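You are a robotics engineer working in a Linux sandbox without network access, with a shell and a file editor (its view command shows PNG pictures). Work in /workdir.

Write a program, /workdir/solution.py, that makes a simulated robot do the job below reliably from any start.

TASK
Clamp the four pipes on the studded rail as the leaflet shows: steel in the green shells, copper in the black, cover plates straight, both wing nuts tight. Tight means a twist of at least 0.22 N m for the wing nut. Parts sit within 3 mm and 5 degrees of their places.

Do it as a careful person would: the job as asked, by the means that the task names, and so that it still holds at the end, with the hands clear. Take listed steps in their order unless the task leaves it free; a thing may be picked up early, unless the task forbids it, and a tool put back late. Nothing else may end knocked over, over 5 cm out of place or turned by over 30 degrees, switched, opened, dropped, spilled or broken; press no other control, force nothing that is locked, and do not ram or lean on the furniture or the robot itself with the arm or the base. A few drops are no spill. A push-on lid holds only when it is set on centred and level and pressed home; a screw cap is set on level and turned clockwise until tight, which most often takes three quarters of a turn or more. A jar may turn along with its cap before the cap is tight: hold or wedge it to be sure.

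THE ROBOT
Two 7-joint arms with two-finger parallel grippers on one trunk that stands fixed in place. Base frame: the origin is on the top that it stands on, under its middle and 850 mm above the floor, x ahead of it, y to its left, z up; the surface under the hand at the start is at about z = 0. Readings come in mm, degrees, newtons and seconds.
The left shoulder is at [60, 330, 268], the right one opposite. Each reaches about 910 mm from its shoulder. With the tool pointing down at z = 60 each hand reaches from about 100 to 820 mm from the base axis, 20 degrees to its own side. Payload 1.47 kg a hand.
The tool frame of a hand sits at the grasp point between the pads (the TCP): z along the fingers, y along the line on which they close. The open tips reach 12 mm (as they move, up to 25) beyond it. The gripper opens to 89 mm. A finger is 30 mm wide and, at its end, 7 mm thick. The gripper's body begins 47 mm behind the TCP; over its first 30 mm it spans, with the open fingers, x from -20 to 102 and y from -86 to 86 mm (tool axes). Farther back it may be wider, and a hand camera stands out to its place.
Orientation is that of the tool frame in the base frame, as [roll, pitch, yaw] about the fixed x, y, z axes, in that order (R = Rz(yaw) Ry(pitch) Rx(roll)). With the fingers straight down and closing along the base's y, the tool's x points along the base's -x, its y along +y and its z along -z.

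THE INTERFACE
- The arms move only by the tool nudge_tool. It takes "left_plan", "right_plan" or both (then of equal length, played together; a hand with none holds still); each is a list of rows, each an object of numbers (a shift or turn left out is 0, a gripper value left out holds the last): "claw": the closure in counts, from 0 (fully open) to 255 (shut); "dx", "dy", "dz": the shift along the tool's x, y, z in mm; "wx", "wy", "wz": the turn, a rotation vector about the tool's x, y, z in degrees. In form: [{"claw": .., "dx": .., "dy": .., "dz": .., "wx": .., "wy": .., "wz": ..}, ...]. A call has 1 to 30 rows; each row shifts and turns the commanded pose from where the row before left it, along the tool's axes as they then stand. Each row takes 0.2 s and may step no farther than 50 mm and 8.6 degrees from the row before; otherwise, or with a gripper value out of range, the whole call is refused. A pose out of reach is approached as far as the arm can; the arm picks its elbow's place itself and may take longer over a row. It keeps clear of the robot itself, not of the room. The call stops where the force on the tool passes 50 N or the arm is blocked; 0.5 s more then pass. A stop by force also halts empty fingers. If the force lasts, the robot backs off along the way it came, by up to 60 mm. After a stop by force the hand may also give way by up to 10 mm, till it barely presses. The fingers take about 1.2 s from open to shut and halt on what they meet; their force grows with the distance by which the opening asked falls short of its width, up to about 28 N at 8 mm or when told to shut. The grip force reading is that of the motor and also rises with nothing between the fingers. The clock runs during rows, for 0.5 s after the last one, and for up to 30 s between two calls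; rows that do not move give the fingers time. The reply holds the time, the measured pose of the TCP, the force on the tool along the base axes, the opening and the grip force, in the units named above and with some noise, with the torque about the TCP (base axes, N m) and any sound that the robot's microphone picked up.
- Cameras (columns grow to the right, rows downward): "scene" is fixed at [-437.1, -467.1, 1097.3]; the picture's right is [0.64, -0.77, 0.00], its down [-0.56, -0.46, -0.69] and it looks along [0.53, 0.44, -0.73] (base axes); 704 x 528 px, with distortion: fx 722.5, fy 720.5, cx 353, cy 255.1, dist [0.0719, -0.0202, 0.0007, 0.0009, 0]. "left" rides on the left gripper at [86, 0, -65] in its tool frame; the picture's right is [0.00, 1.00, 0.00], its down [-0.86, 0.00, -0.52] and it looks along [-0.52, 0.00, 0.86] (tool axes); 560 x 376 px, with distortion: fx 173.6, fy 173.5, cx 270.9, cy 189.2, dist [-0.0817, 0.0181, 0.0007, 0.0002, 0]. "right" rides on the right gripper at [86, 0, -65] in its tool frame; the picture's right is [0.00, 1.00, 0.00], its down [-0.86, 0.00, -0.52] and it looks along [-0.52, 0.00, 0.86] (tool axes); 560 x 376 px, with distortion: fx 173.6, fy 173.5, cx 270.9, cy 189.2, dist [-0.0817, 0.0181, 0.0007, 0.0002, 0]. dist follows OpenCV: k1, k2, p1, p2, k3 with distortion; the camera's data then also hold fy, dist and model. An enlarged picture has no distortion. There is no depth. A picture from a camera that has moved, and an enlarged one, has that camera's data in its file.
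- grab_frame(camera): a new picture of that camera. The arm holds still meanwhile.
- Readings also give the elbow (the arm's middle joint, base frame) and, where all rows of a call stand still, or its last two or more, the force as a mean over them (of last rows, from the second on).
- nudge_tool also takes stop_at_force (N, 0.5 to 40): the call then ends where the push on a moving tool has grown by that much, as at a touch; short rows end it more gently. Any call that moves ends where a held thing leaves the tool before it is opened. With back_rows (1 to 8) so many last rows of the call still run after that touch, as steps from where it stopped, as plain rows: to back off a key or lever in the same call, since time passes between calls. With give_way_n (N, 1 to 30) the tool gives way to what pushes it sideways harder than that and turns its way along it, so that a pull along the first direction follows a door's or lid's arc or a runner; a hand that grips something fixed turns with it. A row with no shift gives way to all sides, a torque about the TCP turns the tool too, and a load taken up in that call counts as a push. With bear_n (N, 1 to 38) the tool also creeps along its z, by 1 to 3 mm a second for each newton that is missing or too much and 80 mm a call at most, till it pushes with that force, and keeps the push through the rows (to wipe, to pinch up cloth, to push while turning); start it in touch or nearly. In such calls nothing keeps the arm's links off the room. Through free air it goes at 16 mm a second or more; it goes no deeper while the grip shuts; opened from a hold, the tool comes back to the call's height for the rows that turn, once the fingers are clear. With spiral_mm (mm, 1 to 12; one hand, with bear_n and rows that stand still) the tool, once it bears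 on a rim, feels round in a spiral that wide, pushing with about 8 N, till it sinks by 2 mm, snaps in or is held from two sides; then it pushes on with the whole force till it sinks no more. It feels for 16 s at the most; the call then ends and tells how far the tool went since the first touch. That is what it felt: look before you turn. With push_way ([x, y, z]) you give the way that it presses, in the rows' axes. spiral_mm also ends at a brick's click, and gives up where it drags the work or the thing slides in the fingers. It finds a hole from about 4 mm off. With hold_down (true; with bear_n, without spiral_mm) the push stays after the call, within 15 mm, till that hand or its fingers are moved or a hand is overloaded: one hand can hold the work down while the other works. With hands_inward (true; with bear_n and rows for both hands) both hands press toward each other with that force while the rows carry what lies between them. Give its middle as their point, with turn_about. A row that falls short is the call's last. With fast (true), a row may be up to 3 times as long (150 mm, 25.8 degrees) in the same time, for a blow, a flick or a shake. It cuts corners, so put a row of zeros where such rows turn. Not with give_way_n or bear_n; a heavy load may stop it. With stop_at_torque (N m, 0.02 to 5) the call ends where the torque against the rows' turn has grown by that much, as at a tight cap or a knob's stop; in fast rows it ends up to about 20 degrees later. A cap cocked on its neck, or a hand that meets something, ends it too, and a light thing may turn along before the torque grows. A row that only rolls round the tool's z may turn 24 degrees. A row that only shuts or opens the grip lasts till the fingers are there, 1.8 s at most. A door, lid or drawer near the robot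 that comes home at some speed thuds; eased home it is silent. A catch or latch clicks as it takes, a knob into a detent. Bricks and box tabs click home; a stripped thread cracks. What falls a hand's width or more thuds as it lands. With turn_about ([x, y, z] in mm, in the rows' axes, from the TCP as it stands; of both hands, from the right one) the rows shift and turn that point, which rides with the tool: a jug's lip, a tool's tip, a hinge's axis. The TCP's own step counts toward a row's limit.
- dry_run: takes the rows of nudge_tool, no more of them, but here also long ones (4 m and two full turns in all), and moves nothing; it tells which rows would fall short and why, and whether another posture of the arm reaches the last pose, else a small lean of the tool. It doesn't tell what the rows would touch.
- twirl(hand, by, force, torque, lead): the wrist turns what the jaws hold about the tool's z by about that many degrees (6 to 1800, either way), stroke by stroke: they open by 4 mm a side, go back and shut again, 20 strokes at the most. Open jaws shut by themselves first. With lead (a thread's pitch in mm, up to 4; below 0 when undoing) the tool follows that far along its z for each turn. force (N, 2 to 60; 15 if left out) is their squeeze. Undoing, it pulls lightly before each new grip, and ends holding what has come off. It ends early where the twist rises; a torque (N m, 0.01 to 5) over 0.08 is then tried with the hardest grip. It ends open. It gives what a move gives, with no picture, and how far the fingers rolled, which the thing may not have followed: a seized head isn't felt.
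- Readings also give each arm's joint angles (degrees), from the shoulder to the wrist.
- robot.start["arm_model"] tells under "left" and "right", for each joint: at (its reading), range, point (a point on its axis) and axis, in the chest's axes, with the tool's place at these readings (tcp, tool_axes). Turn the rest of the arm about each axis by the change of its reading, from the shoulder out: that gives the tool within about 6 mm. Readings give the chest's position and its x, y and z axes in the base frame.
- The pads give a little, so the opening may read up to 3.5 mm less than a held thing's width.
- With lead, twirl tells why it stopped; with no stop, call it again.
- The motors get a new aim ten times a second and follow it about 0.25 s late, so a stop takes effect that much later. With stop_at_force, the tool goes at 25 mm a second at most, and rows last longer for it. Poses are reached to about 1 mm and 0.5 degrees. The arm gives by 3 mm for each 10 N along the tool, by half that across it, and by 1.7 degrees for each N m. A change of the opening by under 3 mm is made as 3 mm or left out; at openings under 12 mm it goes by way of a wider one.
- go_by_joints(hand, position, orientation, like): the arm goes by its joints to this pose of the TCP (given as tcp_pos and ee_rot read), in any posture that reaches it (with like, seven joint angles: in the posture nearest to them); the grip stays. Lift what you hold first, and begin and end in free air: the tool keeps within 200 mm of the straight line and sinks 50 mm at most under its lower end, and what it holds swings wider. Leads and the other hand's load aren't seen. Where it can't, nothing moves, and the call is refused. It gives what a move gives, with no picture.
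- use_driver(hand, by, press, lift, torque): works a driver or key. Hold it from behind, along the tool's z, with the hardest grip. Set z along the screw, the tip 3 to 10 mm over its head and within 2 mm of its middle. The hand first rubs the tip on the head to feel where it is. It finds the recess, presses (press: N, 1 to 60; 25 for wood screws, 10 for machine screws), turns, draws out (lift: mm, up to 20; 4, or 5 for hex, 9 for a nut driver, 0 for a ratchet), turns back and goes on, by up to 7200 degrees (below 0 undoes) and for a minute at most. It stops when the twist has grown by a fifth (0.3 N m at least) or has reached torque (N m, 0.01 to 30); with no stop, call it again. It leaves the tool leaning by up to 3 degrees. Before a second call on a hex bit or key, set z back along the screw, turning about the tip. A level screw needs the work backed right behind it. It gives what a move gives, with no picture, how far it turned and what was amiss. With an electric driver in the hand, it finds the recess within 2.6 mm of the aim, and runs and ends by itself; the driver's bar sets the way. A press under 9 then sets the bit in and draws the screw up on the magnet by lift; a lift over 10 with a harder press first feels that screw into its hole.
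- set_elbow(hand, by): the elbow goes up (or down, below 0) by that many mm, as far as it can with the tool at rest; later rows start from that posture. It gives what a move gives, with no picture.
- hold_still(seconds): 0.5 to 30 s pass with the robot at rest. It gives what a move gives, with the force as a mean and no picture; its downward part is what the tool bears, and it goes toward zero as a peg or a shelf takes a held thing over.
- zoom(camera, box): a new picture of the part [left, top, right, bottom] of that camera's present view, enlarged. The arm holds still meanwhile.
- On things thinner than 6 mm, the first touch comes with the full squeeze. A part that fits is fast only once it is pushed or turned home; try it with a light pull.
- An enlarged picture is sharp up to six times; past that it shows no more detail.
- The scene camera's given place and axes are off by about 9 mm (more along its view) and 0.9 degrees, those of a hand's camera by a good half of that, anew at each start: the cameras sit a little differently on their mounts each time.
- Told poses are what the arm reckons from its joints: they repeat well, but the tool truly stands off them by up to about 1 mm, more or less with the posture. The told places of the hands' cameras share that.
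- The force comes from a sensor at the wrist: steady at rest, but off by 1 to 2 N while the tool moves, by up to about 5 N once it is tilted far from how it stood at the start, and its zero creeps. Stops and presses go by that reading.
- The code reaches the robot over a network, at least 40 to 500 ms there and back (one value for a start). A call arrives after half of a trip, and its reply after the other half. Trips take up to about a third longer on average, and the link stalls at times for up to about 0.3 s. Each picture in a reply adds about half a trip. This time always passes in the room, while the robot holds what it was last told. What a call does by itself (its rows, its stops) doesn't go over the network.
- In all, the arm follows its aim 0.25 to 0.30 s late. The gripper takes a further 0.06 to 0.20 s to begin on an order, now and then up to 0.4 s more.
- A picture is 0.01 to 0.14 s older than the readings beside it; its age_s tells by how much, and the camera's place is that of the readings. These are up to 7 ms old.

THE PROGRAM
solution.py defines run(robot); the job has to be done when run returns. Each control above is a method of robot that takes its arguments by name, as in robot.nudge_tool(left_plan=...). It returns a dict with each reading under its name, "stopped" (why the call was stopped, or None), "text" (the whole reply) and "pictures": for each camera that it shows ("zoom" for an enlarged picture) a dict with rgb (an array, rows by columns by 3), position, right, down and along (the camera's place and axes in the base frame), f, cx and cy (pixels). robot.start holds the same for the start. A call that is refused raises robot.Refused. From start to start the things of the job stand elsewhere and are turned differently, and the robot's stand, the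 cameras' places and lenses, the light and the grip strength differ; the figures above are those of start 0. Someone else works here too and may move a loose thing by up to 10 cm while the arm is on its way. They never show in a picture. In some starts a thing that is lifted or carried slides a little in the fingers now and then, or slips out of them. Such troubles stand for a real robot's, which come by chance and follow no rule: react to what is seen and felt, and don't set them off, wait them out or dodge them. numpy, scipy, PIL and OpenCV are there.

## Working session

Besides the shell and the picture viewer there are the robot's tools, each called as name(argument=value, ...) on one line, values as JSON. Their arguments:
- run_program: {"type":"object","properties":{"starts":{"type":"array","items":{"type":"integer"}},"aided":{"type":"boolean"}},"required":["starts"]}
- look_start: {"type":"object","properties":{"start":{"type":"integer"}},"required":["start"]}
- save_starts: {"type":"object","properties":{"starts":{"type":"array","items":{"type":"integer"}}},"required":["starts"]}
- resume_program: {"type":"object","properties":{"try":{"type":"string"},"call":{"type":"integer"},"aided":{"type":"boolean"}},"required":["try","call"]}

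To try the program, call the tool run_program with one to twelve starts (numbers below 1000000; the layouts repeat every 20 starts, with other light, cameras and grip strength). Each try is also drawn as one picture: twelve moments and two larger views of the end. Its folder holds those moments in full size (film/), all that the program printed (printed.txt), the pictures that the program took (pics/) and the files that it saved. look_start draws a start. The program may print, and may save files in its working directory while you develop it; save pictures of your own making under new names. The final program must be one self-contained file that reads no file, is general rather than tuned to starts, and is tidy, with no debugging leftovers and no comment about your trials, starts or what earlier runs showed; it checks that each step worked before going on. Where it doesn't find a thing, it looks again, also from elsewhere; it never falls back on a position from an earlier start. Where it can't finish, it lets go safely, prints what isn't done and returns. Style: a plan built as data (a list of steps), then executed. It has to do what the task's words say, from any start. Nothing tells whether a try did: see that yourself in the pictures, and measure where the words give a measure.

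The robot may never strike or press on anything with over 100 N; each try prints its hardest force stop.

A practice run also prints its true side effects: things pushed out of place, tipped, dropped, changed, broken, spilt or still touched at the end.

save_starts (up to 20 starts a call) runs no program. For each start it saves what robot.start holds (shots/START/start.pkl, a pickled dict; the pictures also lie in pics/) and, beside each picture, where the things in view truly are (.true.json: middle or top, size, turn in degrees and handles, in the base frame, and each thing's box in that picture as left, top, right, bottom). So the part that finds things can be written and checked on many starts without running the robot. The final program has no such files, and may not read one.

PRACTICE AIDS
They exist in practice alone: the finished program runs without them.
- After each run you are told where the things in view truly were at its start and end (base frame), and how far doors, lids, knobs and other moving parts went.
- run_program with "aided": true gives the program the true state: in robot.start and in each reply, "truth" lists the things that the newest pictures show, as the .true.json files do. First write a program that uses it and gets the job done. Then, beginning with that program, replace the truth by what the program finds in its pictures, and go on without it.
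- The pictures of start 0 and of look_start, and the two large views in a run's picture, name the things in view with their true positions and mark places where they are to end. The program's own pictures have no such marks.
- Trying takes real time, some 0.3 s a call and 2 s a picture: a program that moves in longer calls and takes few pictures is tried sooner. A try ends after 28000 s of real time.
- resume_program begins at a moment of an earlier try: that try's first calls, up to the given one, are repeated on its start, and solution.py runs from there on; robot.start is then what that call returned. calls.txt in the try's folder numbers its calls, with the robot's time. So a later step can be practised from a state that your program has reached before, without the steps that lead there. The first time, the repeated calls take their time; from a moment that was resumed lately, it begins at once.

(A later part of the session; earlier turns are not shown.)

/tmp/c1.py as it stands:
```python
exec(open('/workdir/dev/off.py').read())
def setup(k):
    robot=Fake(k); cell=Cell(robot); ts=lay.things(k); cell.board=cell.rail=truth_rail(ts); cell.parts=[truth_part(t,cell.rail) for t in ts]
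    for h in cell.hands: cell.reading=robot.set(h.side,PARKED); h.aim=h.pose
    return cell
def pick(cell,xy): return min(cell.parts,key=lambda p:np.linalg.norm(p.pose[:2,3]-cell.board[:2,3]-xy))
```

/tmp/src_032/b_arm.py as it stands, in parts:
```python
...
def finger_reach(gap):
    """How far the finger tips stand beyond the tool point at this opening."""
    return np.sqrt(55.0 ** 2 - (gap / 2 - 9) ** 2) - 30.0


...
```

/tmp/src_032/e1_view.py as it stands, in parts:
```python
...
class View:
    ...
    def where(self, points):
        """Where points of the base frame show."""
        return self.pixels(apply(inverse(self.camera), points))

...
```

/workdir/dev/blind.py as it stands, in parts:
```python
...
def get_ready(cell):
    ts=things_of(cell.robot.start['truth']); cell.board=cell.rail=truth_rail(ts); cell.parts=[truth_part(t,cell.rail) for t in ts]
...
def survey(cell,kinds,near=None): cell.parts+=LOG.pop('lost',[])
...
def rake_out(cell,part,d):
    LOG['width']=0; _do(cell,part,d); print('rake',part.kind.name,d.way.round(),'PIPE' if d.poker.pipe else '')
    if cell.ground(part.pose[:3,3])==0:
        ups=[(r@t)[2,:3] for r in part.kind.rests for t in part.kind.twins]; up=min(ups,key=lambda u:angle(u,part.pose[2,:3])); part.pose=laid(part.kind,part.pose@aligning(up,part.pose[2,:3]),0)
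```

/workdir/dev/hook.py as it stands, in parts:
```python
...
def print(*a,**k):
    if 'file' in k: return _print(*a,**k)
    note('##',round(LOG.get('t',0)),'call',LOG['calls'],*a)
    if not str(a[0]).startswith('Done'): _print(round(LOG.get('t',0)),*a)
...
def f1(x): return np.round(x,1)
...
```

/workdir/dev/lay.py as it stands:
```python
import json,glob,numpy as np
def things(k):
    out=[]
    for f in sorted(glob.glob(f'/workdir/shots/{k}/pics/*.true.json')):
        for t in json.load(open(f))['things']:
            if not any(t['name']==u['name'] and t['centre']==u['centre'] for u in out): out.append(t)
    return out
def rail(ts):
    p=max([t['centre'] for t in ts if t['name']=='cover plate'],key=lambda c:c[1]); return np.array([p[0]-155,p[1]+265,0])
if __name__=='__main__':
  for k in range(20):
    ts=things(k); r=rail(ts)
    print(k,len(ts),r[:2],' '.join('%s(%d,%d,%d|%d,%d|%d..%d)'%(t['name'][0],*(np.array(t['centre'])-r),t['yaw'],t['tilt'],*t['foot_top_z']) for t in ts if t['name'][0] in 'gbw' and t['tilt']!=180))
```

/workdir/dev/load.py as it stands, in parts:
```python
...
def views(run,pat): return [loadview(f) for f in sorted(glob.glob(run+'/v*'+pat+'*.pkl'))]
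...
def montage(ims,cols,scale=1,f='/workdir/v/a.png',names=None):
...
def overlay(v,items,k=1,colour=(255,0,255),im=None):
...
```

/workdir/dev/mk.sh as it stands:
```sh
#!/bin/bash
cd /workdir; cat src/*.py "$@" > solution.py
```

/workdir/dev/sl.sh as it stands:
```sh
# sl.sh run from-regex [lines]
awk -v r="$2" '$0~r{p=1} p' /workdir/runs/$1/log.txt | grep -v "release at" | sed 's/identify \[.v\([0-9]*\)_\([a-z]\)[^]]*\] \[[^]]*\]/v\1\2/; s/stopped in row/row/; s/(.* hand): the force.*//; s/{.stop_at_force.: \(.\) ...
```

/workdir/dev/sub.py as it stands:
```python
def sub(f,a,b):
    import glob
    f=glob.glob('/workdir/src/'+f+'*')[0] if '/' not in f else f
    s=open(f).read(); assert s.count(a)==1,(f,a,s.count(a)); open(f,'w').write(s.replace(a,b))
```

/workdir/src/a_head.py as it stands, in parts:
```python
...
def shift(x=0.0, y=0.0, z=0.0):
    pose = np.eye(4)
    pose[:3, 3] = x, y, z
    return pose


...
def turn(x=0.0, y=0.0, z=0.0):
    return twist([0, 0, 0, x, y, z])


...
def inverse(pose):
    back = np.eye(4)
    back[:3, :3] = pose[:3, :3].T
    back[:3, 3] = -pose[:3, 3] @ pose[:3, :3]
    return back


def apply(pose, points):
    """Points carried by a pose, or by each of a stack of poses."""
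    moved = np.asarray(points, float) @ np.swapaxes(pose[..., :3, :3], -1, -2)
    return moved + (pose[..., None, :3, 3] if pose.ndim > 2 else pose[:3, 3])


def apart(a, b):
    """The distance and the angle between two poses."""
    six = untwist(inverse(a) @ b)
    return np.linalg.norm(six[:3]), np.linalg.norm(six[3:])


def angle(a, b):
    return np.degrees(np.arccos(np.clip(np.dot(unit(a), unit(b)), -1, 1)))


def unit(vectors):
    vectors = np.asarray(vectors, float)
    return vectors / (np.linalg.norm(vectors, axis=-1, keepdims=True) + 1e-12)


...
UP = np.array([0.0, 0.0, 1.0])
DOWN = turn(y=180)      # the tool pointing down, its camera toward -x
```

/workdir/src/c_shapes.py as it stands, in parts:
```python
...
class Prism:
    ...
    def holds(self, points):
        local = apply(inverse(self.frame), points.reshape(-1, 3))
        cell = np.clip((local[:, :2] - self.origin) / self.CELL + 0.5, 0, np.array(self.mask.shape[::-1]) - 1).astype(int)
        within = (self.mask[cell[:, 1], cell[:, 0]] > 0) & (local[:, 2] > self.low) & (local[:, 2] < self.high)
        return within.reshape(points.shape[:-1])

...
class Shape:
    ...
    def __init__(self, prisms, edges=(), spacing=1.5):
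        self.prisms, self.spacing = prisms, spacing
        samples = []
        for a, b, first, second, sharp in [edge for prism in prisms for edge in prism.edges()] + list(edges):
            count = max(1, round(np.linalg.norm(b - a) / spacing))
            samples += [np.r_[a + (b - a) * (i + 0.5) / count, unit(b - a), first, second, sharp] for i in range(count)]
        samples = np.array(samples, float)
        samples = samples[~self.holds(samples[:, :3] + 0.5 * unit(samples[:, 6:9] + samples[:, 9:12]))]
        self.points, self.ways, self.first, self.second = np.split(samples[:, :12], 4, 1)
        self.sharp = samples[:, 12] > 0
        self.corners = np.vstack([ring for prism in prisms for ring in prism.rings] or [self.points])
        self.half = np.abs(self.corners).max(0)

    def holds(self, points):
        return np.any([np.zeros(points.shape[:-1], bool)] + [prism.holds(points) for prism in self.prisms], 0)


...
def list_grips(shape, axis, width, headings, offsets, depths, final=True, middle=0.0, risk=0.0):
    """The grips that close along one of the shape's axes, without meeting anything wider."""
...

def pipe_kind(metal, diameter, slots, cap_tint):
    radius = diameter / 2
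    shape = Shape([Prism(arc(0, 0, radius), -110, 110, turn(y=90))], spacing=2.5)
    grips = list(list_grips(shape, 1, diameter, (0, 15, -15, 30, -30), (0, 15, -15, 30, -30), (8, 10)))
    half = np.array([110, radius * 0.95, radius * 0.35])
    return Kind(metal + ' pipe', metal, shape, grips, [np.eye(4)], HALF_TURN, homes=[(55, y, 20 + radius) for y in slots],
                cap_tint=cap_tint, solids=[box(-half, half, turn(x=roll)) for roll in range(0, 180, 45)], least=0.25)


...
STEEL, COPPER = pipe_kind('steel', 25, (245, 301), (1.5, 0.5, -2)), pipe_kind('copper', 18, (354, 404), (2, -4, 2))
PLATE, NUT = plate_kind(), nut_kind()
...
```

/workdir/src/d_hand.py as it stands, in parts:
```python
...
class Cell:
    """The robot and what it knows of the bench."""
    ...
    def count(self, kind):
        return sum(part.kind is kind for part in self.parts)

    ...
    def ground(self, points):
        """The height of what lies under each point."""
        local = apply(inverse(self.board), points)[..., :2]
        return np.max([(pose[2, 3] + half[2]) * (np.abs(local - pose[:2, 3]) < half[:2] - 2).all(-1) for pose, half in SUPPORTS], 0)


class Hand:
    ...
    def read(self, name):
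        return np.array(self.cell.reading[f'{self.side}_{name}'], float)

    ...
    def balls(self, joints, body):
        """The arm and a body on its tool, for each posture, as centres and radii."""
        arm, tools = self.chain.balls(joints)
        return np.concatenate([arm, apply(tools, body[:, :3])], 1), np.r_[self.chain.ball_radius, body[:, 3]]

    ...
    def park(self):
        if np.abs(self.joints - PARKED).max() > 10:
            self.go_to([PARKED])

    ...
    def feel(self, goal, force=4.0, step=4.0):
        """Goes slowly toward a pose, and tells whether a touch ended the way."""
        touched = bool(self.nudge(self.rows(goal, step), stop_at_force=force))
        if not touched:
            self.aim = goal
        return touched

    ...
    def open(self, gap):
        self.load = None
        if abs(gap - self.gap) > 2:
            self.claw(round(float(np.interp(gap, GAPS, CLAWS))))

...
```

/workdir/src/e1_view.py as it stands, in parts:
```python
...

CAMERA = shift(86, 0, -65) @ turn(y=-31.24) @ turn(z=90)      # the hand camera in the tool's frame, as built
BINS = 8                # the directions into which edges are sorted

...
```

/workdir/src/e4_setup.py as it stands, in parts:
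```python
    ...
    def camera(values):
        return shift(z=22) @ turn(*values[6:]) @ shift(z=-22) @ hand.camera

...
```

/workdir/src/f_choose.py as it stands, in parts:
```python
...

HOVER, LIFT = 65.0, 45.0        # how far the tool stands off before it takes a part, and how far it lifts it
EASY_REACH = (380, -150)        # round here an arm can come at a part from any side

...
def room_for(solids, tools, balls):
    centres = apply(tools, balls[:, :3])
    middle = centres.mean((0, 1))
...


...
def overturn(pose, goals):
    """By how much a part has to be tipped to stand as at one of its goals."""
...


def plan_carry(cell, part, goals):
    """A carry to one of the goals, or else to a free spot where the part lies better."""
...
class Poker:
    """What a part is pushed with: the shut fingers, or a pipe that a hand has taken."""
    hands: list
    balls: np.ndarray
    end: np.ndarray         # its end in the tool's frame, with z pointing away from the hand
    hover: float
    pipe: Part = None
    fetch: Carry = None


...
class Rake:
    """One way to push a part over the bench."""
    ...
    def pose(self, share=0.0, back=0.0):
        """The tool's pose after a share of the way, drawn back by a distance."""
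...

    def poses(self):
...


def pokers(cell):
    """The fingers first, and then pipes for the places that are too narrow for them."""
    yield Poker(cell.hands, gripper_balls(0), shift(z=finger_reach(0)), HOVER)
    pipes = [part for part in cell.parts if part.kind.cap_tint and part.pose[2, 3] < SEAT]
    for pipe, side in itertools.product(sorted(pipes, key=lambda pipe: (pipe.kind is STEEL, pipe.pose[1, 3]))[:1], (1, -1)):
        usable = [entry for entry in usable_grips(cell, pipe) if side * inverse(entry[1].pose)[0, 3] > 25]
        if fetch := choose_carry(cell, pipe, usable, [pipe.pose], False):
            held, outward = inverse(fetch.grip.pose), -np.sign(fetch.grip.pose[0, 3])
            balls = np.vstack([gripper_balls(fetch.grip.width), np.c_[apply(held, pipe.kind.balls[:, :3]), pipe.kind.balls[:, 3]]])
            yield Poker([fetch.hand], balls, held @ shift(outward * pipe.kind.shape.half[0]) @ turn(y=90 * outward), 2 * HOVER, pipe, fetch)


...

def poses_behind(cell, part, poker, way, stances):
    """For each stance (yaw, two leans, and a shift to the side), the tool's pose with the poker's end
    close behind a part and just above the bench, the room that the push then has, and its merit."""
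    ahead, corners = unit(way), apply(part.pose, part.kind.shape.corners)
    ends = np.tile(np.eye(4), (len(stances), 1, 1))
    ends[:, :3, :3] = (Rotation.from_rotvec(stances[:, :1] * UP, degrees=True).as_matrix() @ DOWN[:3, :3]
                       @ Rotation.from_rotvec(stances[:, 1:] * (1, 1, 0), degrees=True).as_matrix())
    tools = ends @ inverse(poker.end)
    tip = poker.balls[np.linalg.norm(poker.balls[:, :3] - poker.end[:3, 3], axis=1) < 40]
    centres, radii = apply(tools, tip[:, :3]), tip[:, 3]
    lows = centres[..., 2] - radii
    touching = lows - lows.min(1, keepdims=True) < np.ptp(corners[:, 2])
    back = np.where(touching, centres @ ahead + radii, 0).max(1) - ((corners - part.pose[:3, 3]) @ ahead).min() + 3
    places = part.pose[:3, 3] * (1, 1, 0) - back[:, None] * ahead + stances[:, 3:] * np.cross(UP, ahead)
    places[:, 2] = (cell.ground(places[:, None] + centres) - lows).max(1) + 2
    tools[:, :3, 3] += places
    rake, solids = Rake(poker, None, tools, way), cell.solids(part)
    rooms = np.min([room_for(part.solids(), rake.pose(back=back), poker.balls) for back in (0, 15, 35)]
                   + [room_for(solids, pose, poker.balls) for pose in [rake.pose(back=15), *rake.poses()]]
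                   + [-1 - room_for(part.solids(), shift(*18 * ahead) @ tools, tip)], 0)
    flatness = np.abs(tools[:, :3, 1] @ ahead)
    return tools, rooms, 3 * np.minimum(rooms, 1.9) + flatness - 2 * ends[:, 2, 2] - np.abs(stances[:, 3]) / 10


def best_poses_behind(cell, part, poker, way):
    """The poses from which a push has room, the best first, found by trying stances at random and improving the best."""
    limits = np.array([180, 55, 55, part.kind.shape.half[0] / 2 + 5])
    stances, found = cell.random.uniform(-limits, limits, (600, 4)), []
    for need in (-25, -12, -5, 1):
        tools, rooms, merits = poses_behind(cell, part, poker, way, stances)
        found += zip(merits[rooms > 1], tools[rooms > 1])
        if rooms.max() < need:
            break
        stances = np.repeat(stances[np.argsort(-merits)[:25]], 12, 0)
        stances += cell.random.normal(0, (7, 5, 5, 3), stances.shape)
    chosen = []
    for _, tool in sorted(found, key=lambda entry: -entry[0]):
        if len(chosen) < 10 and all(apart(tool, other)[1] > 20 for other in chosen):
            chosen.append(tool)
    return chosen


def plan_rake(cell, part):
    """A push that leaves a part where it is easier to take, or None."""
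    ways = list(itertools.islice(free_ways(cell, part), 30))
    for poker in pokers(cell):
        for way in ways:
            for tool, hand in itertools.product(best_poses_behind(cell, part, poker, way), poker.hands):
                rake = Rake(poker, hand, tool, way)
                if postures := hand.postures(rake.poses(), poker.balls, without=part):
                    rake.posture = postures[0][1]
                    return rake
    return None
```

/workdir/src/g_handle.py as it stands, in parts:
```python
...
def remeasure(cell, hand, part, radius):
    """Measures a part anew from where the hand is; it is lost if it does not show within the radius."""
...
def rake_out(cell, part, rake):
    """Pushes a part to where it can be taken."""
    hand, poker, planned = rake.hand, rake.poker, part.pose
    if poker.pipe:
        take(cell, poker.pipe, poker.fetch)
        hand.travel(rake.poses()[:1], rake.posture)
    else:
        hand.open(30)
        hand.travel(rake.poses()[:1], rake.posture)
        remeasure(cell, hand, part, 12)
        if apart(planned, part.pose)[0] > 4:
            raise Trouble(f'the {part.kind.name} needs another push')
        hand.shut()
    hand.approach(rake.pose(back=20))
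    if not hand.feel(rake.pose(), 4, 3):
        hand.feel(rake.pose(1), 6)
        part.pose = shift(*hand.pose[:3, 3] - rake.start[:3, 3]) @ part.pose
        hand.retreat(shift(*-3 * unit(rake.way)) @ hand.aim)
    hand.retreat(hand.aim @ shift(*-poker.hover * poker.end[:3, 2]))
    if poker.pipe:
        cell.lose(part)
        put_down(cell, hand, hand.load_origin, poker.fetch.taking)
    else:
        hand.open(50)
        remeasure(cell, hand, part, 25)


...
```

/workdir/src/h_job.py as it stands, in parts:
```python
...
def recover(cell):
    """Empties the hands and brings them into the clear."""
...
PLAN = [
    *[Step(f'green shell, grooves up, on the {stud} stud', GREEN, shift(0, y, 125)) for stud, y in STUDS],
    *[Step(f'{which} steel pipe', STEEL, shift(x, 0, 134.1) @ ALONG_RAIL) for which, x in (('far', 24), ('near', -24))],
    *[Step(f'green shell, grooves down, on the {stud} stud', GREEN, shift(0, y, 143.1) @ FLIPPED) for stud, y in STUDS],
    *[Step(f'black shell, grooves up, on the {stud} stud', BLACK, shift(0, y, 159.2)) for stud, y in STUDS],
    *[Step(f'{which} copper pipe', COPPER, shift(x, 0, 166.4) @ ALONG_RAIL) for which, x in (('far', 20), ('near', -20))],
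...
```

```bash
cd /workdir && python3 - <<'E'
exec(open('dev/sub.py').read())
s=open('src/f_choose.py').read()
a=s.index('def poses_behind'); b=s.index('def plan_rake')
s=s[:a]+'''def poses_behind(cell, part, poker, way, stances):
    """For each stance (yaw, two leans, and a place by the part), the tool's pose with the poker's end let down
    until it all but touches the part or the bench, the room that a push from there has, and its merit."""
    shape, ahead = part.kind.shape, unit(way)
    aside, points = np.cross(UP, ahead), apply(part.pose, np.vstack([shape.points[::3], shape.filling]))
    ends = np.tile(shift(*part.pose[:3, 3]), (len(stances), 1, 1))
    ends[:, :3, :3] = (Rotation.from_rotvec(stances[:, :1] * UP, degrees=True).as_matrix() @ DOWN[:3, :3]
                       @ Rotation.from_rotvec(stances[:, 1:4] * (1, 1, 0), degrees=True).as_matrix())
    ends[:, :3, 3] += stances[:, 3:] @ (-ahead, aside)
    local = (points - ends[:, None, :3, 3]) @ ends[:, :3, :3]
    under = (np.abs(local[..., :2]) < poker.half + 1.5).all(2)
    height = part.pose[2, 3] - cell.ground(part.pose[:3, 3]) - np.abs(ends[:, 2, :2]) @ poker.half
    depths = np.minimum(np.where(under, local[..., 2], 99).min(1) - 1.5, (2 - height) / ends[:, 2, 2])
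    ends[:, :3, 3] += depths[:, None] * ends[:, :3, 2]
    local -= 8 * (ahead @ ends[:, :3, :3])[:, None]
    bites = np.minimum((poker.half - np.abs(local[..., :2])).min(2), depths[:, None] - local[..., 2])
    off_centre = np.abs((bites > 0) @ ((points - part.pose[:3, 3]) @ aside)) / ((bites > 0).sum(1) + 1e-6)
    rake, solids = Rake(poker, None, ends @ inverse(poker.end), way), cell.solids(part)
    shaft = poker.balls[apply(inverse(poker.end), poker.balls[:, :3])[:, 2] < -12]
    rooms = np.min([bites.max(1) - 1.5, *[room_for(part.solids(), rake.pose(back=back), shaft) for back in (0, 15, 35)],
                    *[room_for(solids, pose, poker.balls) for pose in [rake.pose(back=15), *rake.poses()]]], 0)
    flatness = np.abs(ends[:, :3, 1] @ ahead)
    return rake.start, rooms, 3 * np.minimum(rooms, 1.9) + bites.max(1) / 2 + flatness - 2 * ends[:, 2, 2] - off_centre / 4


def best_poses_behind(cell, part, poker, way):
    """The poses from which a push has room, the best first, found by trying stances at random and improving the best."""
    size = part.kind.shape.half[0]
    stances, found = cell.random.uniform((-180, -55, -55, -size, -size), (180, 55, 55, size + 30, size), (800, 5)), []
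    for need in (-25, -12, -6, -3, -1.5, 1):
        tools, rooms, merits = poses_behind(cell, part, poker, way, stances)
        found += zip(merits[rooms > 1], tools[rooms > 1])
        if rooms.max() < need:
            break
        stances = np.repeat(stances[np.argsort(-merits)[:30]], 10, 0)
        stances += cell.random.normal(0, (6, 4, 4, 2, 3), stances.shape)
    chosen = []
    for _, tool in sorted(found, key=lambda entry: -entry[0]):
        if len(chosen) < 10 and all(apart(tool, other)[1] > 15 for other in chosen):
            chosen.append(tool)
    return chosen


'''+s[b:]
open('src/f_choose.py','w').write(s)
sub('f_',"    hover: float\n","    half: np.ndarray        # half the sizes of that end\n    hover: float\n")
sub('f_',"shift(z=finger_reach(0)), HOVER)","shift(z=finger_reach(0)), np.array([16, 6.7]), HOVER)")
sub('f_',"            yield Poker([fetch.hand], balls, held @ shift(outward * pipe.kind.shape.half[0]) @ turn(y=90 * outward), 2 * HOVER, pipe, fetch)",
"""            end = held @ shift(outward * pipe.kind.shape.half[0]) @ turn(y=90 * outward)
            yield Poker([fetch.hand], balls, end, pipe.kind.shape.half[1:], 2 * HOVER, pipe, fetch)""")
sub('c_',"        self.half = np.abs(self.corners).max(0)\n","""        self.half = np.abs(self.corners).max(0)
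        scatter = np.random.default_rng(0).uniform(-self.half, self.half, (300, 3))
        self.filling = scatter[self.holds(scatter)]
""")
E
cat > /tmp/c8.py <<'E'
exec(open('/tmp/c1.py').read())
for k,xy in ((13,(265,-254)),(16,(282,-241)),(19,(256,-236)),(9,(280,-332)),(19,(-86,46)),(16,(80,-35))):
    cell=setup(k); p=pick(cell,xy)
    cell.parts=[q for q in cell.parts if q is p or q.kind in (PLATE,COPPER)]
    for seed in range(3):
        cell.random=np.random.default_rng(seed); t=time.time(); r=plan_rake(cell,p)
        if r is None: print(k,p.kind.name,None,'%.1fs'%(time.time()-t)); continue
        E=r.start@r.poker.end
        print(k,p.kind.name,r.hand.side,'PIPE' if r.poker.pipe else '','way',r.way.round(),'end',(E[:3,3]-p.pose[:3,3]).round(1),'z',E[:3,2],'y',E[:3,1],'%.1fs'%(time.time()-t))
E
python3 /tmp/c8.py
```

```text
13 black shell right  way [-30. -52.   0.] end [29.7 32.6  4.7] z [ 0.32  0.49 -0.81] y [-0.44  0.83  0.33] 0.5s
13 black shell right  way [-30. -52.   0.] end [24.4 19.8  7.6] z [ 0.37  0.42 -0.83] y [-0.24 -0.82 -0.52] 0.5s
13 black shell right  way [-30. -52.   0.] end [21.9 24.5  8.3] z [ 0.18  0.57 -0.8 ] y [-0.12  0.82  0.56] 0.5s
16 wing nut right  way [-42. -42.   0.] end [ 0.7 19.8  8.7] z [ 0.38  0.61 -0.7 ] y [0.45 0.54 0.71] 0.4s
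16 wing nut right  way [-42. -42.   0.] end [ 3.6 15.1  5.7] z [ 0.09  0.27 -0.96] y [0.35 0.89 0.28] 0.4s
16 wing nut right  way [-42. -42.   0.] end [-3.5 13.2  4.5] z [ 0.25  0.38 -0.89] y [ 0.9  -0.42  0.07] 0.4s
19 black shell right  way [-16. -58.   0.] end [-19.   16.2  10.2] z [ 0.47  0.54 -0.7 ] y [ 0.13 -0.83 -0.55] 0.5s
19 black shell right  way [-16. -58.   0.] end [-18.7  15.2   9.1] z [ 0.44  0.46 -0.77] y [-0.1   0.88  0.47] 0.5s
19 black shell right  way [-30. -52.   0.] end [22.  24.1 13.5] z [ 0.32  0.68 -0.66] y [ 0.57 -0.69 -0.44] 0.9s
9 wing nut right  way [-85. -85.   0.] end [16.6 35.8  0.9] z [ 0.61  0.09 -0.79] y [-0.7  -0.41 -0.59] 0.5s
9 wing nut right  way [-85. -85.   0.] end [14.6 32.3  1.2] z [ 0.44 -0.11 -0.89] y [-0.8  -0.5  -0.33] 0.5s
9 wing nut right  way [-85. -85.   0.] end [18.6 31.3 -0.3] z [ 0.47 -0.02 -0.88] y [-0.83 -0.34 -0.44] 0.5s
19 black shell right  way [-52.  30.   0.] end [ 16.5 -43.4   4.6] z [ 0.57  0.08 -0.82] y [ 0.34 -0.93  0.14] 7.1s
19 black shell right  way [-52. -30.   0.] end [ 17.3 -21.7   8.4] z [ 0.28  0.1  -0.95] y [-0.02  0.99  0.1 ] 6.4s
19 black shell right  way [-42.  42.   0.] end [ 16.5 -43.5   2.8] z [ 0.43  0.18 -0.88] y [ 0.74 -0.64  0.23] 10.2s
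16 black shell left PIPE way [ -8. -29.   0.] end [ -3.8 -26.4   7.1] z [-0.04 -0.66 -0.75] y [ 1.   -0.04 -0.01] 2.6s
16 black shell left PIPE way [ -0. -60.   0.] end [-2.2 12.1  8.6] z [-0.05 -0.73 -0.69] y [ 1.   -0.06 -0.  ] 3.3s
16 black shell left PIPE way [ -0. -60.   0.] end [-1.1 37.4  6.3] z [ 0.   -0.68 -0.74] y [ 1.   -0.03  0.03] 3.2s
```

```bash
cd /workdir && cat dev/truth.py; cat > dev/q8.py <<'E'
def run(robot):
    cell=Cell(robot); get_ready(cell)
    for step in (PLAN[6],PLAN[-1]):
        for _ in range(8):
            try:
                if cell.count(step.kind)<step.kind.count: survey(cell,[step.kind],cell.last_seen.get(step.kind))
                goals=step.goals(cell)
                hard=[p for p in cell.parts if p.kind is step.kind and (step.kind is NUT or overturn(p.pose,goals)<90) and not plan_carry(cell,p,goals)]
                print(step.kind.name,'hard',[f1(p.pose[:3,3]-cell.board[:3,3]) for p in hard])
                if not hard: break
                rake=plan_rake(cell,hard[0])
                if not rake: print('no rake'); break
                rake_out(cell,hard[0],rake)
            except Trouble as t:
                print('trouble',t); recover(cell)
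    for h in cell.hands: h.park()
E
python3 - <<'E'
exec(open('dev/sub.py').read())
sub('g_',"    if not hand.feel(rake.pose(), 4, 3):\n","    if not hand.feel(rake.pose(), 3, 3) or apart(hand.pose, rake.start)[0] < 2.5:\n")
E
dev/mk.sh dev/hook.py dev/q8.py
```

```text
KINDS={'green clamp shell':GREEN,'black clamp shell':BLACK,'steel pipe':STEEL,'copper pipe':COPPER,'cover plate':PLATE,'wing nut':NUT}
def truth_rail(ts):
    p=max([t['centre'] for t in ts if t['name']=='cover plate'],key=lambda c:c[1]); return shift(p[0]-155,p[1]+265,0)
def truth_part(t,rail,sign=1):
    k=KINDS[t['name']]; c=np.array(t['centre'],float); rel=c-rail[:3,3]
    if k in (GREEN,BLACK,PLATE):
        R=turn(z=t['yaw']+90)
        if t['tilt']>170: R=R@turn(x=180)
        elif t['tilt']>2:
            R=(turn(y=-t['tilt']) if rel[0]<-90 else turn(x=t['tilt']))@R
        if t['tilt'] in (0,180): c[2]=t['foot_top_z'][0]+k.shape.half[2]
    elif k is NUT:
        roll=np.degrees(np.arcsin((np.ptp(t['foot_top_z'])-16)/41))*1.07 if t['tilt']>45 else 0
        R=turn(z=t['yaw'])@turn(y=roll*(1 if np.sin(np.radians(t['yaw']))<0 else -1))@turn(x=sign*t['tilt'])
    else: R=turn(z=t['yaw']); c[2]=20+k.shape.half[2]
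    return Part(k,shift(*c)@R)
```

run_program(starts=[13,16,19,9], aided=true)

```text
start 13: the program ran to its end; ended at 111 s after 69 calls; force stops 0; side effects: none; picture: runs/035_start13/film.png
truly, at the start (base frame, mm): green clamp shell middle [278.0, -32.0, 21.0], turned 85.0 degrees; green clamp shell middle [240.0, -150.0, 21.0], turned -90.0 degrees; green clamp shell middle [240.0, -220.0, 21.0], turned -90.0 degrees; green clamp shell middle [240.0, -290.0, 21.0], turned -90.0 degrees; steel pipe middle [340.0, 345.0, 32.0], turned 0.0 degrees; steel pipe middle [340.0, 401.0, 32.0], turned 0.0 degrees; black clamp shell middle [341.0, -80.0, 19.0], turned -90.0 degrees; black clamp shell middle [550.0, -154.0, 19.0], turned 11.0 degrees; black clamp shell middle [341.0, -220.0, 19.0], turned -90.0 degrees; black clamp shell middle [341.0, -290.0, 19.0], turned -90.0 degrees; copper pipe middle [340.0, 454.0, 29.0], turned 0.0 degrees; copper pipe middle [340.0, 504.0, 29.0], turned 0.0 degrees; cover plate middle [440.0, -165.0, 24.0], turned -90.0 degrees; cover plate middle [440.0, -230.0, 24.0], turned -90.0 degrees; wing nut middle [541.0, -294.0, 20.0], turned -117.0 degrees; wing nut middle [471.0, -345.0, 7.0], turned 44.0 degrees
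truly, at the end (base frame, mm): green clamp shell middle [278.0, -32.0, 21.0], turned 85.0 degrees; green clamp shell middle [240.0, -150.0, 21.0], turned -90.0 degrees; green clamp shell middle [240.0, -220.0, 21.0], turned -90.0 degrees; green clamp shell middle [240.0, -290.0, 21.0], turned -90.0 degrees; steel pipe middle [340.0, 345.0, 32.0], turned 0.0 degrees; steel pipe middle [340.0, 401.0, 32.0], turned 0.0 degrees; black clamp shell middle [341.0, -80.0, 19.0], turned -90.0 degrees; black clamp shell middle [515.0, -176.0, 19.0], turned 15.0 degrees; black clamp shell middle [341.0, -220.0, 19.0], turned -90.0 degrees; black clamp shell middle [341.0, -290.0, 19.0], turned -90.0 degrees; copper pipe middle [340.0, 454.0, 29.0], turned 0.0 degrees; copper pipe middle [340.0, 504.0, 29.0], turned 0.0 degrees; cover plate middle [440.0, -165.0, 24.0], turned -90.0 degrees; cover plate middle [440.0, -230.0, 24.0], turned -90.0 degrees; wing nut middle [541.0, -294.0, 20.0], turned -117.0 degrees; wing nut middle [471.0, -345.0, 7.0], turned 44.0 degrees
74 black shell hard [array([ 265.2, -254.1,   19.2])]
104 black shell hard []
104 wing nut hard []

start 16: the program ran to its end; ended at 135 s after 67 calls; force stops 0; side effects: none; picture: runs/035_start16/film.png
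truly, at the start (base frame, mm): green clamp shell middle [270.0, -13.0, 21.0], turned -40.0 degrees; green clamp shell middle [190.0, -100.0, 21.0], turned -90.0 degrees; green clamp shell middle [190.0, -170.0, 21.0], turned -90.0 degrees; green clamp shell middle [190.0, -240.0, 21.0], turned -90.0 degrees; steel pipe middle [290.0, 395.0, 32.0], turned 0.0 degrees; steel pipe middle [290.0, 451.0, 32.0], turned 0.0 degrees; black clamp shell middle [315.0, 115.0, 19.0], turned -1.0 degrees; black clamp shell middle [477.0, -226.0, 19.0], turned -37.0 degrees; black clamp shell middle [291.0, -170.0, 19.0], turned -90.0 degrees; black clamp shell middle [291.0, -240.0, 19.0], turned -90.0 degrees; copper pipe middle [290.0, 504.0, 29.0], turned 0.0 degrees; copper pipe middle [290.0, 554.0, 29.0], turned 0.0 degrees; cover plate middle [390.0, -115.0, 24.0], turned -90.0 degrees; cover plate middle [390.0, -180.0, 24.0], turned -90.0 degrees; wing nut middle [298.0, -282.0, 9.0], turned -166.0 degrees; wing nut middle [517.0, -91.0, 20.0], turned -117.0 degrees
truly, at the end (base frame, mm): green clamp shell middle [270.0, -13.0, 21.0], turned -40.0 degrees; green clamp shell middle [190.0, -100.0, 21.0], turned -90.0 degrees; green clamp shell middle [190.0, -170.0, 21.0], turned -90.0 degrees; green clamp shell middle [190.0, -240.0, 21.0], turned -90.0 degrees; steel pipe middle [290.0, 395.0, 32.0], turned 0.0 degrees; steel pipe middle [290.0, 451.0, 32.0], turned 0.0 degrees; black clamp shell middle [315.0, 115.0, 19.0], turned -1.0 degrees; black clamp shell middle [477.0, -226.0, 19.0], turned -37.0 degrees; black clamp shell middle [291.0, -170.0, 19.0], turned -90.0 degrees; black clamp shell middle [291.0, -240.0, 19.0], turned -90.0 degrees; copper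 pipe middle [290.0, 504.0, 29.0], turned 0.0 degrees; copper pipe middle [290.0, 554.0, 29.0], turned 0.0 degrees; cover plate middle [390.0, -115.0, 24.0], turned -90.0 degrees; cover plate middle [390.0, -180.0, 24.0], turned -90.0 degrees; wing nut middle [298.0, -282.0, 9.0], turned -166.0 degrees; wing nut middle [517.0, -91.0, 20.0], turned -117.0 degrees
99 black shell hard [array([ 79.5, -36. ,  19.2])]
112 trouble the copper pipe is not where it was
112 black shell hard [array([ 79.5, -36. ,  19.2])]
120 trouble the copper pipe is not where it was
120 black shell hard [array([ 79.5, -36. ,  19.2])]
120 no rake
120 wing nut hard []

start 19: the program ran to its end; ended at 249 s after 130 calls; force stops 0; side effects: none; picture: runs/035_start19/film.png
truly, at the start (base frame, mm): green clamp shell middle [132.0, 8.0, 21.0], turned -102.0 degrees; green clamp shell middle [147.0, -88.0, 21.0], turned 59.0 degrees; green clamp shell middle [190.0, -170.0, 21.0], turned -90.0 degrees; green clamp shell middle [190.0, -240.0, 21.0], turned -90.0 degrees; steel pipe middle [290.0, 395.0, 32.0], turned 0.0 degrees; steel pipe middle [290.0, 451.0, 32.0], turned 0.0 degrees; black clamp shell middle [149.0, 196.0, 19.0], turned -14.0 degrees; black clamp shell middle [491.0, -86.0, 19.0], turned 108.0 degrees; black clamp shell middle [291.0, -170.0, 19.0], turned -90.0 degrees; black clamp shell middle [291.0, -240.0, 19.0], turned -90.0 degrees; copper pipe middle [290.0, 504.0, 29.0], turned 0.0 degrees; copper pipe middle [290.0, 554.0, 29.0], turned 0.0 degrees; cover plate middle [390.0, -115.0, 24.0], turned -90.0 degrees; cover plate middle [390.0, -180.0, 24.0], turned -90.0 degrees; wing nut middle [273.0, -101.0, 20.0], turned 52.0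 degrees; wing nut middle [510.0, -157.0, 20.0], turned 82.0 degrees
truly, at the end (base frame, mm): green clamp shell middle [132.0, 8.0, 21.0], turned -102.0 degrees; green clamp shell middle [147.0, -88.0, 21.0], turned 59.0 degrees; green clamp shell middle [190.0, -170.0, 21.0], turned -90.0 degrees; green clamp shell middle [190.0, -240.0, 21.0], turned -90.0 degrees; steel pipe middle [290.0, 395.0, 32.0], turned 0.0 degrees; steel pipe middle [290.0, 451.0, 32.0], turned 0.0 degrees; black clamp shell middle [131.0, 218.0, 19.0], turned -90.0 degrees; black clamp shell middle [481.0, -117.0, 19.0], turned 104.0 degrees; black clamp shell middle [291.0, -170.0, 19.0], turned -90.0 degrees; black clamp shell middle [291.0, -240.0, 19.0], turned -90.0 degrees; copper pipe middle [290.0, 504.0, 29.0], turned 0.0 degrees; copper pipe middle [290.0, 554.0, 29.0], turned 0.0 degrees; cover plate middle [390.0, -115.0, 24.0], turned -90.0 degrees; cover plate middle [390.0, -180.0, 24.0], turned -90.0 degrees; wing nut middle [273.0, -101.0, 20.0], turned 52.0 degrees; wing nut middle [510.0, -157.0, 20.0], turned 82.0 degrees
98 black shell hard [array([ 256.1, -235.8,   19.2]), array([-85.7,  45.9,  19.2])]
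131 trouble the black shell is not where it was
136 black shell hard [array([-85.7,  45.9,  19.2]), array([ 244.2, -243. ,   19.3])]
182 trouble the black shell is not where it was
208 black shell hard [array([ 244.2, -243. ,   19.3])]
237 black shell hard []
237 wing nut hard []

start 9: the program ran to its end; ended at 83 s after 60 calls; force stops 0; side effects: none; picture: runs/035_start9/film.png
truly, at the start (base frame, mm): green clamp shell middle [167.0, 2.0, 15.0], turned 0.0 degrees; green clamp shell middle [201.0, -125.0, 21.0], turned -70.0 degrees; green clamp shell middle [240.0, -220.0, 21.0], turned -90.0 degrees; green clamp shell middle [240.0, -290.0, 21.0], turned -90.0 degrees; steel pipe middle [340.0, 345.0, 32.0], turned 0.0 degrees; steel pipe middle [340.0, 401.0, 32.0], turned 0.0 degrees; black clamp shell middle [319.0, -63.0, 19.0], turned -36.0 degrees; black clamp shell middle [522.0, -139.0, 19.0], turned 58.0 degrees; black clamp shell middle [341.0, -220.0, 19.0], turned -90.0 degrees; black clamp shell middle [341.0, -290.0, 19.0], turned -90.0 degrees; copper pipe middle [340.0, 454.0, 29.0], turned 0.0 degrees; copper pipe middle [340.0, 504.0, 29.0], turned 0.0 degrees; cover plate middle [440.0, -165.0, 24.0], turned -90.0 degrees; cover plate middle [440.0, -230.0, 24.0], turned -90.0 degrees; wing nut middle [318.0, -145.0, 20.0], turned 18.0 degrees; wing nut middle [565.0, -232.0, 20.0], turned 88.0 degrees
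truly, at the end (base frame, mm): green clamp shell middle [167.0, 2.0, 15.0], turned 0.0 degrees; green clamp shell middle [201.0, -125.0, 21.0], turned -70.0 degrees; green clamp shell middle [240.0, -220.0, 21.0], turned -90.0 degrees; green clamp shell middle [240.0, -290.0, 21.0], turned -90.0 degrees; steel pipe middle [340.0, 345.0, 32.0], turned 0.0 degrees; steel pipe middle [340.0, 401.0, 32.0], turned 0.0 degrees; black clamp shell middle [319.0, -63.0, 19.0], turned -36.0 degrees; black clamp shell middle [522.0, -139.0, 19.0], turned 58.0 degrees; black clamp shell middle [341.0, -220.0, 19.0], turned -90.0 degrees; black clamp shell middle [341.0, -290.0, 19.0], turned -90.0 degrees; copper pipe middle [340.0, 454.0, 29.0], turned 0.0 degrees; copper pipe middle [340.0, 504.0, 29.0], turned 0.0 degrees; cover plate middle [440.0, -165.0, 24.0], turned -90.0 degrees; cover plate middle [440.0, -230.0, 24.0], turned -90.0 degrees; wing nut middle [318.0, -145.0, 20.0], turned 18.0 degrees; wing nut middle [565.0, -232.0, 20.0], turned 88.0 degrees
76 black shell hard []
76 wing nut hard []
```

```bash
cd /workdir && bash dev/sl.sh 035_start13 "hard" 14; echo; bash dev/sl.sh 035_start16 "hard" 20; echo; bash dev/sl.sh 035_start19 "hard" 60
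```

```text
## 74 call 54 black shell hard [array([265.2, -254.1, 19.2])]
 rake 54 black shell [265.2 -254.1 19.2] right by [-30 -52 -0.] tool z [0.28 0.42 -0.86] y [-0.43 0.86 0.28] end [292.3 -226.5 28.7] [0.28 0.42 -0.86]
 v033r -> [264.9 -254.2 19.2] yaw 100.3 up [-0 0 1.] q 0.68 err [-0.6 -0.1 0.2] (yaw 11.0 tilt 0)
 v034r -> [230.1 -275.9 19.2] yaw 104.6 up [-0 0 1.] q 0.67 err [-0.4 0.2 0.2] (yaw 15.0 tilt 0)
 raked to [230.1 -275.9 19.2]
## 104 call 67 black shell hard []
## 104 call 67 wing nut hard []

## 99 call 61 black shell hard [array([79.5, -36 , 19.2])]
 rake 61 black shell [79.5 -36 19.2] left by [-8 -29 -0.] tool z [-0.04 -0.9 -0.43] y [1 -0.07 0.06] end [81.6 -9.6 27 ] [0.09 0.65 -0.76] PIPE
 take 61 copper pipe [54.9 356.7 29 ] left stage w 18.0 o 34 at [-32.1 0 -3.7] lean 15 -> 15 goal [54.9 356.7 29 ] tip 0
 v038r -> [56.8 358.1 29 ] yaw 1.3 up [0 0 1.] q 0.01 err [1.6 3.1 0 ] (yaw 0.0 tilt 0)
## 112 call 64 trouble the copper pipe is not where it was
## 112 call 64 black shell hard [array([79.5, -36 , 19.2])]
 rake 64 black shell [79.5 -36 19.2] left by [0 -60 -0.] tool z [-0.06 0.82 -0.56] y [-1 -0.04 0.05] end [75.5 -24 27.6] [-0 -0.76 -0.65] PIPE
 take 64 copper pipe [55.2 404.7 29 ] left stage w 18.0 o 34 at [-32.1 0 -3.7] lean 15 -> 15 goal [55.2 404.7 29 ] tip 0
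 v039r -> [57 405 29.] yaw -0.0 up [0 0 1.] q 0.02 err [1.8 0 0 ] (yaw 0.0 tilt 0)
## 120 call 66 trouble the copper pipe is not where it was
## 120 call 66 black shell hard [array([79.5, -36 , 19.2])]
## 120 call 66 no rake
## 120 call 66 wing nut hard []

## 98 call 67 black shell hard [array([256.1, -235.8, 19.2]), array([-85.7, 45.9, 19.2])]
 rake 67 black shell [256.1 -235.8 19.2] right by [-30 -52 -0.] tool z [0.43 0.27 -0.86] y [-0.59 -0.63 -0.5 ] end [247.1 -252 26.5] [0.43 0.27 -0.86]
 v042r -> [256.4 -235 19.2] yaw 18.5 up [0 -0 1.] q 0.51 err [0.5 0.9 0.2] (yaw 108.0 tilt 0)
 v043r -> [224.1 -243.2 22.3] yaw -3.7 up [0.06 -0.1 -0.99] q 0.05 err [-19.8 0.8 3.3] (yaw 104.0 tilt 0)
## 131 call 82 trouble the black shell is not where it was
 v045e -> [244.2 -243 19.3] yaw 14.3 up [0 0 1.] q 0.69 err [0.3 1 0.3] (yaw 104.0 tilt 0)
## 136 call 86 black shell hard [array([-85.7, 45.9, 19.2]), array([244.2, -243 , 19.3])]
 rake 86 black shell [-85.7 45.9 19.2] right by [-104 60 -0.] tool z [0.33 0.3 -0.89] y [0.64 -0.77 -0.03] end [-71.2 5.2 21.7] [0.33 0.3 -0.89] 
 v046r -> [-86.6 46.7 19.2] yaw 76.7 up [0 -0 1.] q 0.55 err [-0.5 0.7 0.2] (yaw -14.0 tilt 0)
 v047r -> [-201 125.5 34.8] yaw 71.6 up [-1 0.04 0.08] q -0.34 err [-96.9 57.4 15.8] (yaw -90.0 tilt 0)
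## 182 call 99 trouble the black shell is not where it was
 v049e -> [88.2 114.2 46 ] yaw -46.7 up [-1 -0 0.] q -0.39 err [192.4 46.2 27 ] (yaw -90.0 tilt 0)
 v050e -> [124.2 220.6 46 ] yaw 91.8 up [-1 -0 0.] q -0.12 err [228.3 152.6 27 ] (yaw -90.0 tilt 0)
 v051e -> [15 272 27.3] yaw -0.2 up [-0 0 -1.] q 0.19 err [119.1 204 8.3] (yaw -90.0 tilt 0)
 v053e -> [-103.6 67.6 19.3] yaw 179.7 up [-0.01 0 1 ] q 0.64 err [0.5 -0.4 0.3] (yaw -90.0 tilt 0)
## 208 call 113 black shell hard [array([244.2, -243 , 19.3])]
 rake 113 black shell [244.2 -243 19.3] right by [-0 -30 -0.] tool z [0.56 0.59 -0.59] y [0.16 -0.77 -0.62] end [246.3 -220 31.2] [0.56 0.59 -0.59] 
 v054r -> [244.8 -243.1 19.2] yaw 14.3 up [0 -0 1.] q 0.62 err [1 0.8 0.2] (yaw 104.0 tilt 0)
 move 122 f3 [10.6 9.9 -10.3] turn 0 gap 0 F [0.2 0.4 0.5] 2.4s row 7 
 v055r -> [245.8 -266.7 19.3] yaw 14.4 up [0 -0 1.] q 0.65 err [-0.1 0.2 0.3] (yaw 104.0 tilt 0)
 raked to [245.8 -266.7 19.3]
## 237 call 127 black shell hard []
## 237 call 127 wing nut hard []
```

```bash
cd /workdir && cat > /tmp/c9.py <<'E'
exec(open('/workdir/dev/load.py').read())
vs=views('runs/035_start16','038')+views('runs/035_start16','039')
ims=[]
for v in vs:
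    p=v.cell.parts[v.x['part']]; ims.append(v.rgb); ims.append(overlay(v,[(p.kind.shape,p.pose)]))
    print(v.tool[:3,3]-v.cell.board[:3,3],v.tool[:3,0],v.tool[:3,2],v.camera[:3,3]-v.cell.board[:3,3],v.gap)
montage(ims,2)
E
python3 /tmp/c9.py
```

```text
[ 45.89 356.58 112.  ] [ 0.97  0.02 -0.26] [-0.26 -0.01 -0.97] [145.84 356.84 155.31] 33.6
[ 46.69 404.68 112.2 ] [ 0.97 -0.   -0.26] [-0.26 -0.   -0.97] [146.63 403.02 155.51] 33.6
```

View /workdir/v/a.png

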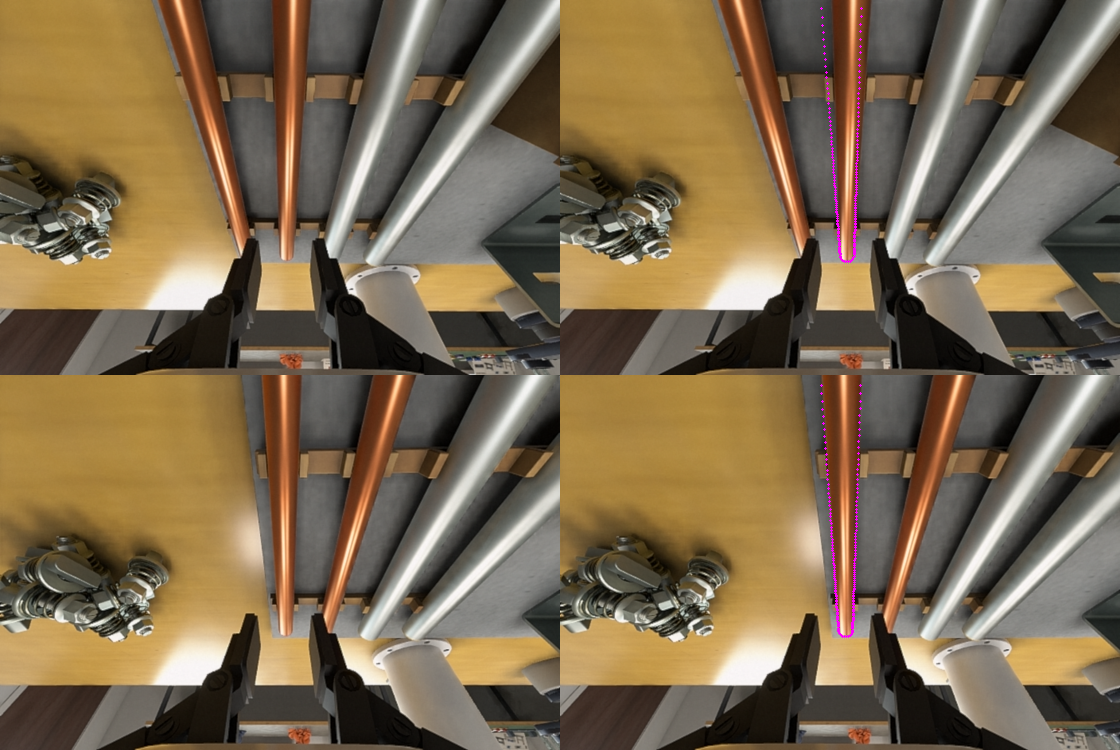

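```bash
cd /workdir && python3 - <<'E'
exec(open('dev/sub.py').read())
sub('e1',"CAMERA = shift(86, 0, -65) @ turn(y=-31.24) @ turn(z=90)      # the hand camera in the tool's frame, as built\n","")
sub('a_',"DOWN = turn(y=180)      # the tool pointing down, its camera toward -x\n","""DOWN = turn(y=180)      # the tool pointing down, its camera toward -x
CAMERA = shift(86, 0, -65) @ turn(y=-31.24) @ turn(z=90)      # the hand camera in the tool's frame, as built
HOVER, LIFT = 65.0, 45.0        # how far the tool stands off before it takes a part, and how far it lifts it
""")
sub('f_',"HOVER, LIFT = 65.0, 45.0        # how far the tool stands off before it takes a part, and how far it lifts it\n","")
sub('c_',"""    grips = list(list_grips(shape, 1, diameter, (0, 15, -15, 30, -30), (0, 15, -15, 30, -30), (8, 10)))
""","""    grips = list(filter(shows_cap, list_grips(shape, 1, diameter, (0, 15, -15, 30, -30), (0, 15, -15, 30, -30), (8, 10))))
""")
sub('c_',"def pipe_kind(",'''def shows_cap(grip):
    """Whether the camera sees a pipe's near end before the fingers go in."""
    eye = grip.pose @ shift(z=-HOVER) @ CAMERA
    return angle(eye[:3, 2], (110 * np.sign(grip.pose[0, 0]), 0, 0) - eye[:3, 3]) < 43


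def pipe_kind(''')
sub('g_',"""        part.pose = shift(*hand.pose[:3, 3] - rake.start[:3, 3]) @ part.pose
""","""        part.pose = shift(*0.6 * (hand.pose - rake.start)[:3, 3]) @ part.pose
""")
sub('g_',"        remeasure(cell, hand, part, 25)\n","        remeasure(cell, hand, part, 15 + 0.6 * np.linalg.norm(rake.way))\n")
E
python3 - <<'E'
exec(open('/workdir/dev/load.py').read())
for g in COPPER.grips:
    if g.pose[0,0]>0:
        eye=g.pose@shift(z=-HOVER)@CAMERA; print((g.pose@shift(z=24))[:3,3].round(),g.pose[:3,2],round(angle(eye[:3,2],(110,0,0)-eye[:3,3])),round(g.cost,1))
E
grep -h "take .*pipe" runs/032*/log.txt | sed 's/.*\] \(left\|right\)/\1/' | cut -c1-70 | sort | uniq -c
```

```text
[ 0.  0. -5.] [ 0.  0. -1.] 40 1.2
[ 0.  0. -7.] [ 0.  0. -1.] 40 1.2
[15.  0. -5.] [ 0.  0. -1.] 35 2.7
[15.  0. -7.] [ 0.  0. -1.] 35 2.7
[30.  0. -5.] [ 0.  0. -1.] 29 4.2
[30.  0. -7.] [ 0.  0. -1.] 29 4.2
[-0.  0. -1.] [-0.26  0.   -0.97] 40 1.5
[-1.  0. -3.] [-0.26  0.   -0.97] 41 1.2
[15.  0. -1.] [-0.26  0.   -0.97] 34 3.1
[15.  0. -3.] [-0.26  0.   -0.97] 34 2.8
[31.  0. -1.] [-0.26  0.   -0.97] 27 4.5
[30.  0. -3.] [-0.26  0.   -0.97] 27 4.3
[ 0.  0. -1.] [ 0.26  0.   -0.97] 38 1.5
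[ 1.  0. -3.] [ 0.26  0.   -0.97] 38 1.3
[-15.   0.  -1.] [ 0.26  0.   -0.97] 42 3.0
[-15.   0.  -3.] [ 0.26  0.   -0.97] 42 2.8
[16.  0. -1.] [ 0.26  0.   -0.97] 33 2.7
[16.  0. -3.] [ 0.26  0.   -0.97] 33 2.7
[31.  0. -1.] [ 0.26  0.   -0.97] 28 4.2
[32.  0. -3.] [ 0.26  0.   -0.97] 28 4.2
[19.  0.  3.] [-0.5   0.   -0.87] 28 3.9
[18.  0.  2.] [-0.5   0.   -0.87] 28 3.4
[37.  0.  4.] [-0.5   0.   -0.87] 21 5.5
[36.  0.  2.] [-0.5   0.   -0.87] 21 5.1
[-19.   0.   4.] [ 0.5   0.   -0.87] 37 3.9
[-18.   0.   2.] [ 0.5   0.   -0.87] 38 3.5
[-37.   0.   3.] [ 0.5   0.   -0.87] 41 5.5
[-36.   0.   2.] [ 0.5   0.   -0.87] 41 5.1
      6 left FINAL w 18.0 o 34 at [ 0.   0.  -5.8] lean 0 -> 0 goal [ 20.    0
      1 left FINAL w 18.0 o 34 at [ 0.   0.  -5.8] lean 0 -> 0 goal [ 20.   -0
      1 left FINAL w 18.0 o 34 at [ 0.   0.  -5.8] lean 0 -> 0 goal [-20.    0
      6 left FINAL w 18.0 o 34 at [ 0.   0.  -5.8] lean 0 -> 0 goal [-20.   -0
      6 left FINAL w 25.0 o 41 at [ 0.   0.  -5.8] lean 0 -> 0 goal [ 24.    0
      1 left FINAL w 25.0 o 41 at [ 0.   0.  -5.8] lean 0 -> 0 goal [ 24.   -0
      1 left FINAL w 25.0 o 41 at [ 0.   0.  -5.8] lean 0 -> 0 goal [-24.    0
      2 left FINAL w 25.0 o 41 at [ 0.   0.  -5.8] lean 0 -> 0 goal [-24.   -0
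      1 left FINAL w 25.0 o 41 at [-1.   0.  -3.7] lean 15 -> 15 goal [-23.7  
      4 left FINAL w 25.0 o 41 at [-1.   0.  -3.7] lean 15 -> 15 goal [-24.   
      1 right FINAL w 25.0 o 41 at [ 0.   0.  -5.8] lean 0 -> 0 goal [ 24.    
```

```bash
cd /workdir && dev/mk.sh dev/hook.py dev/q8.py
```

```text
(no output)
```

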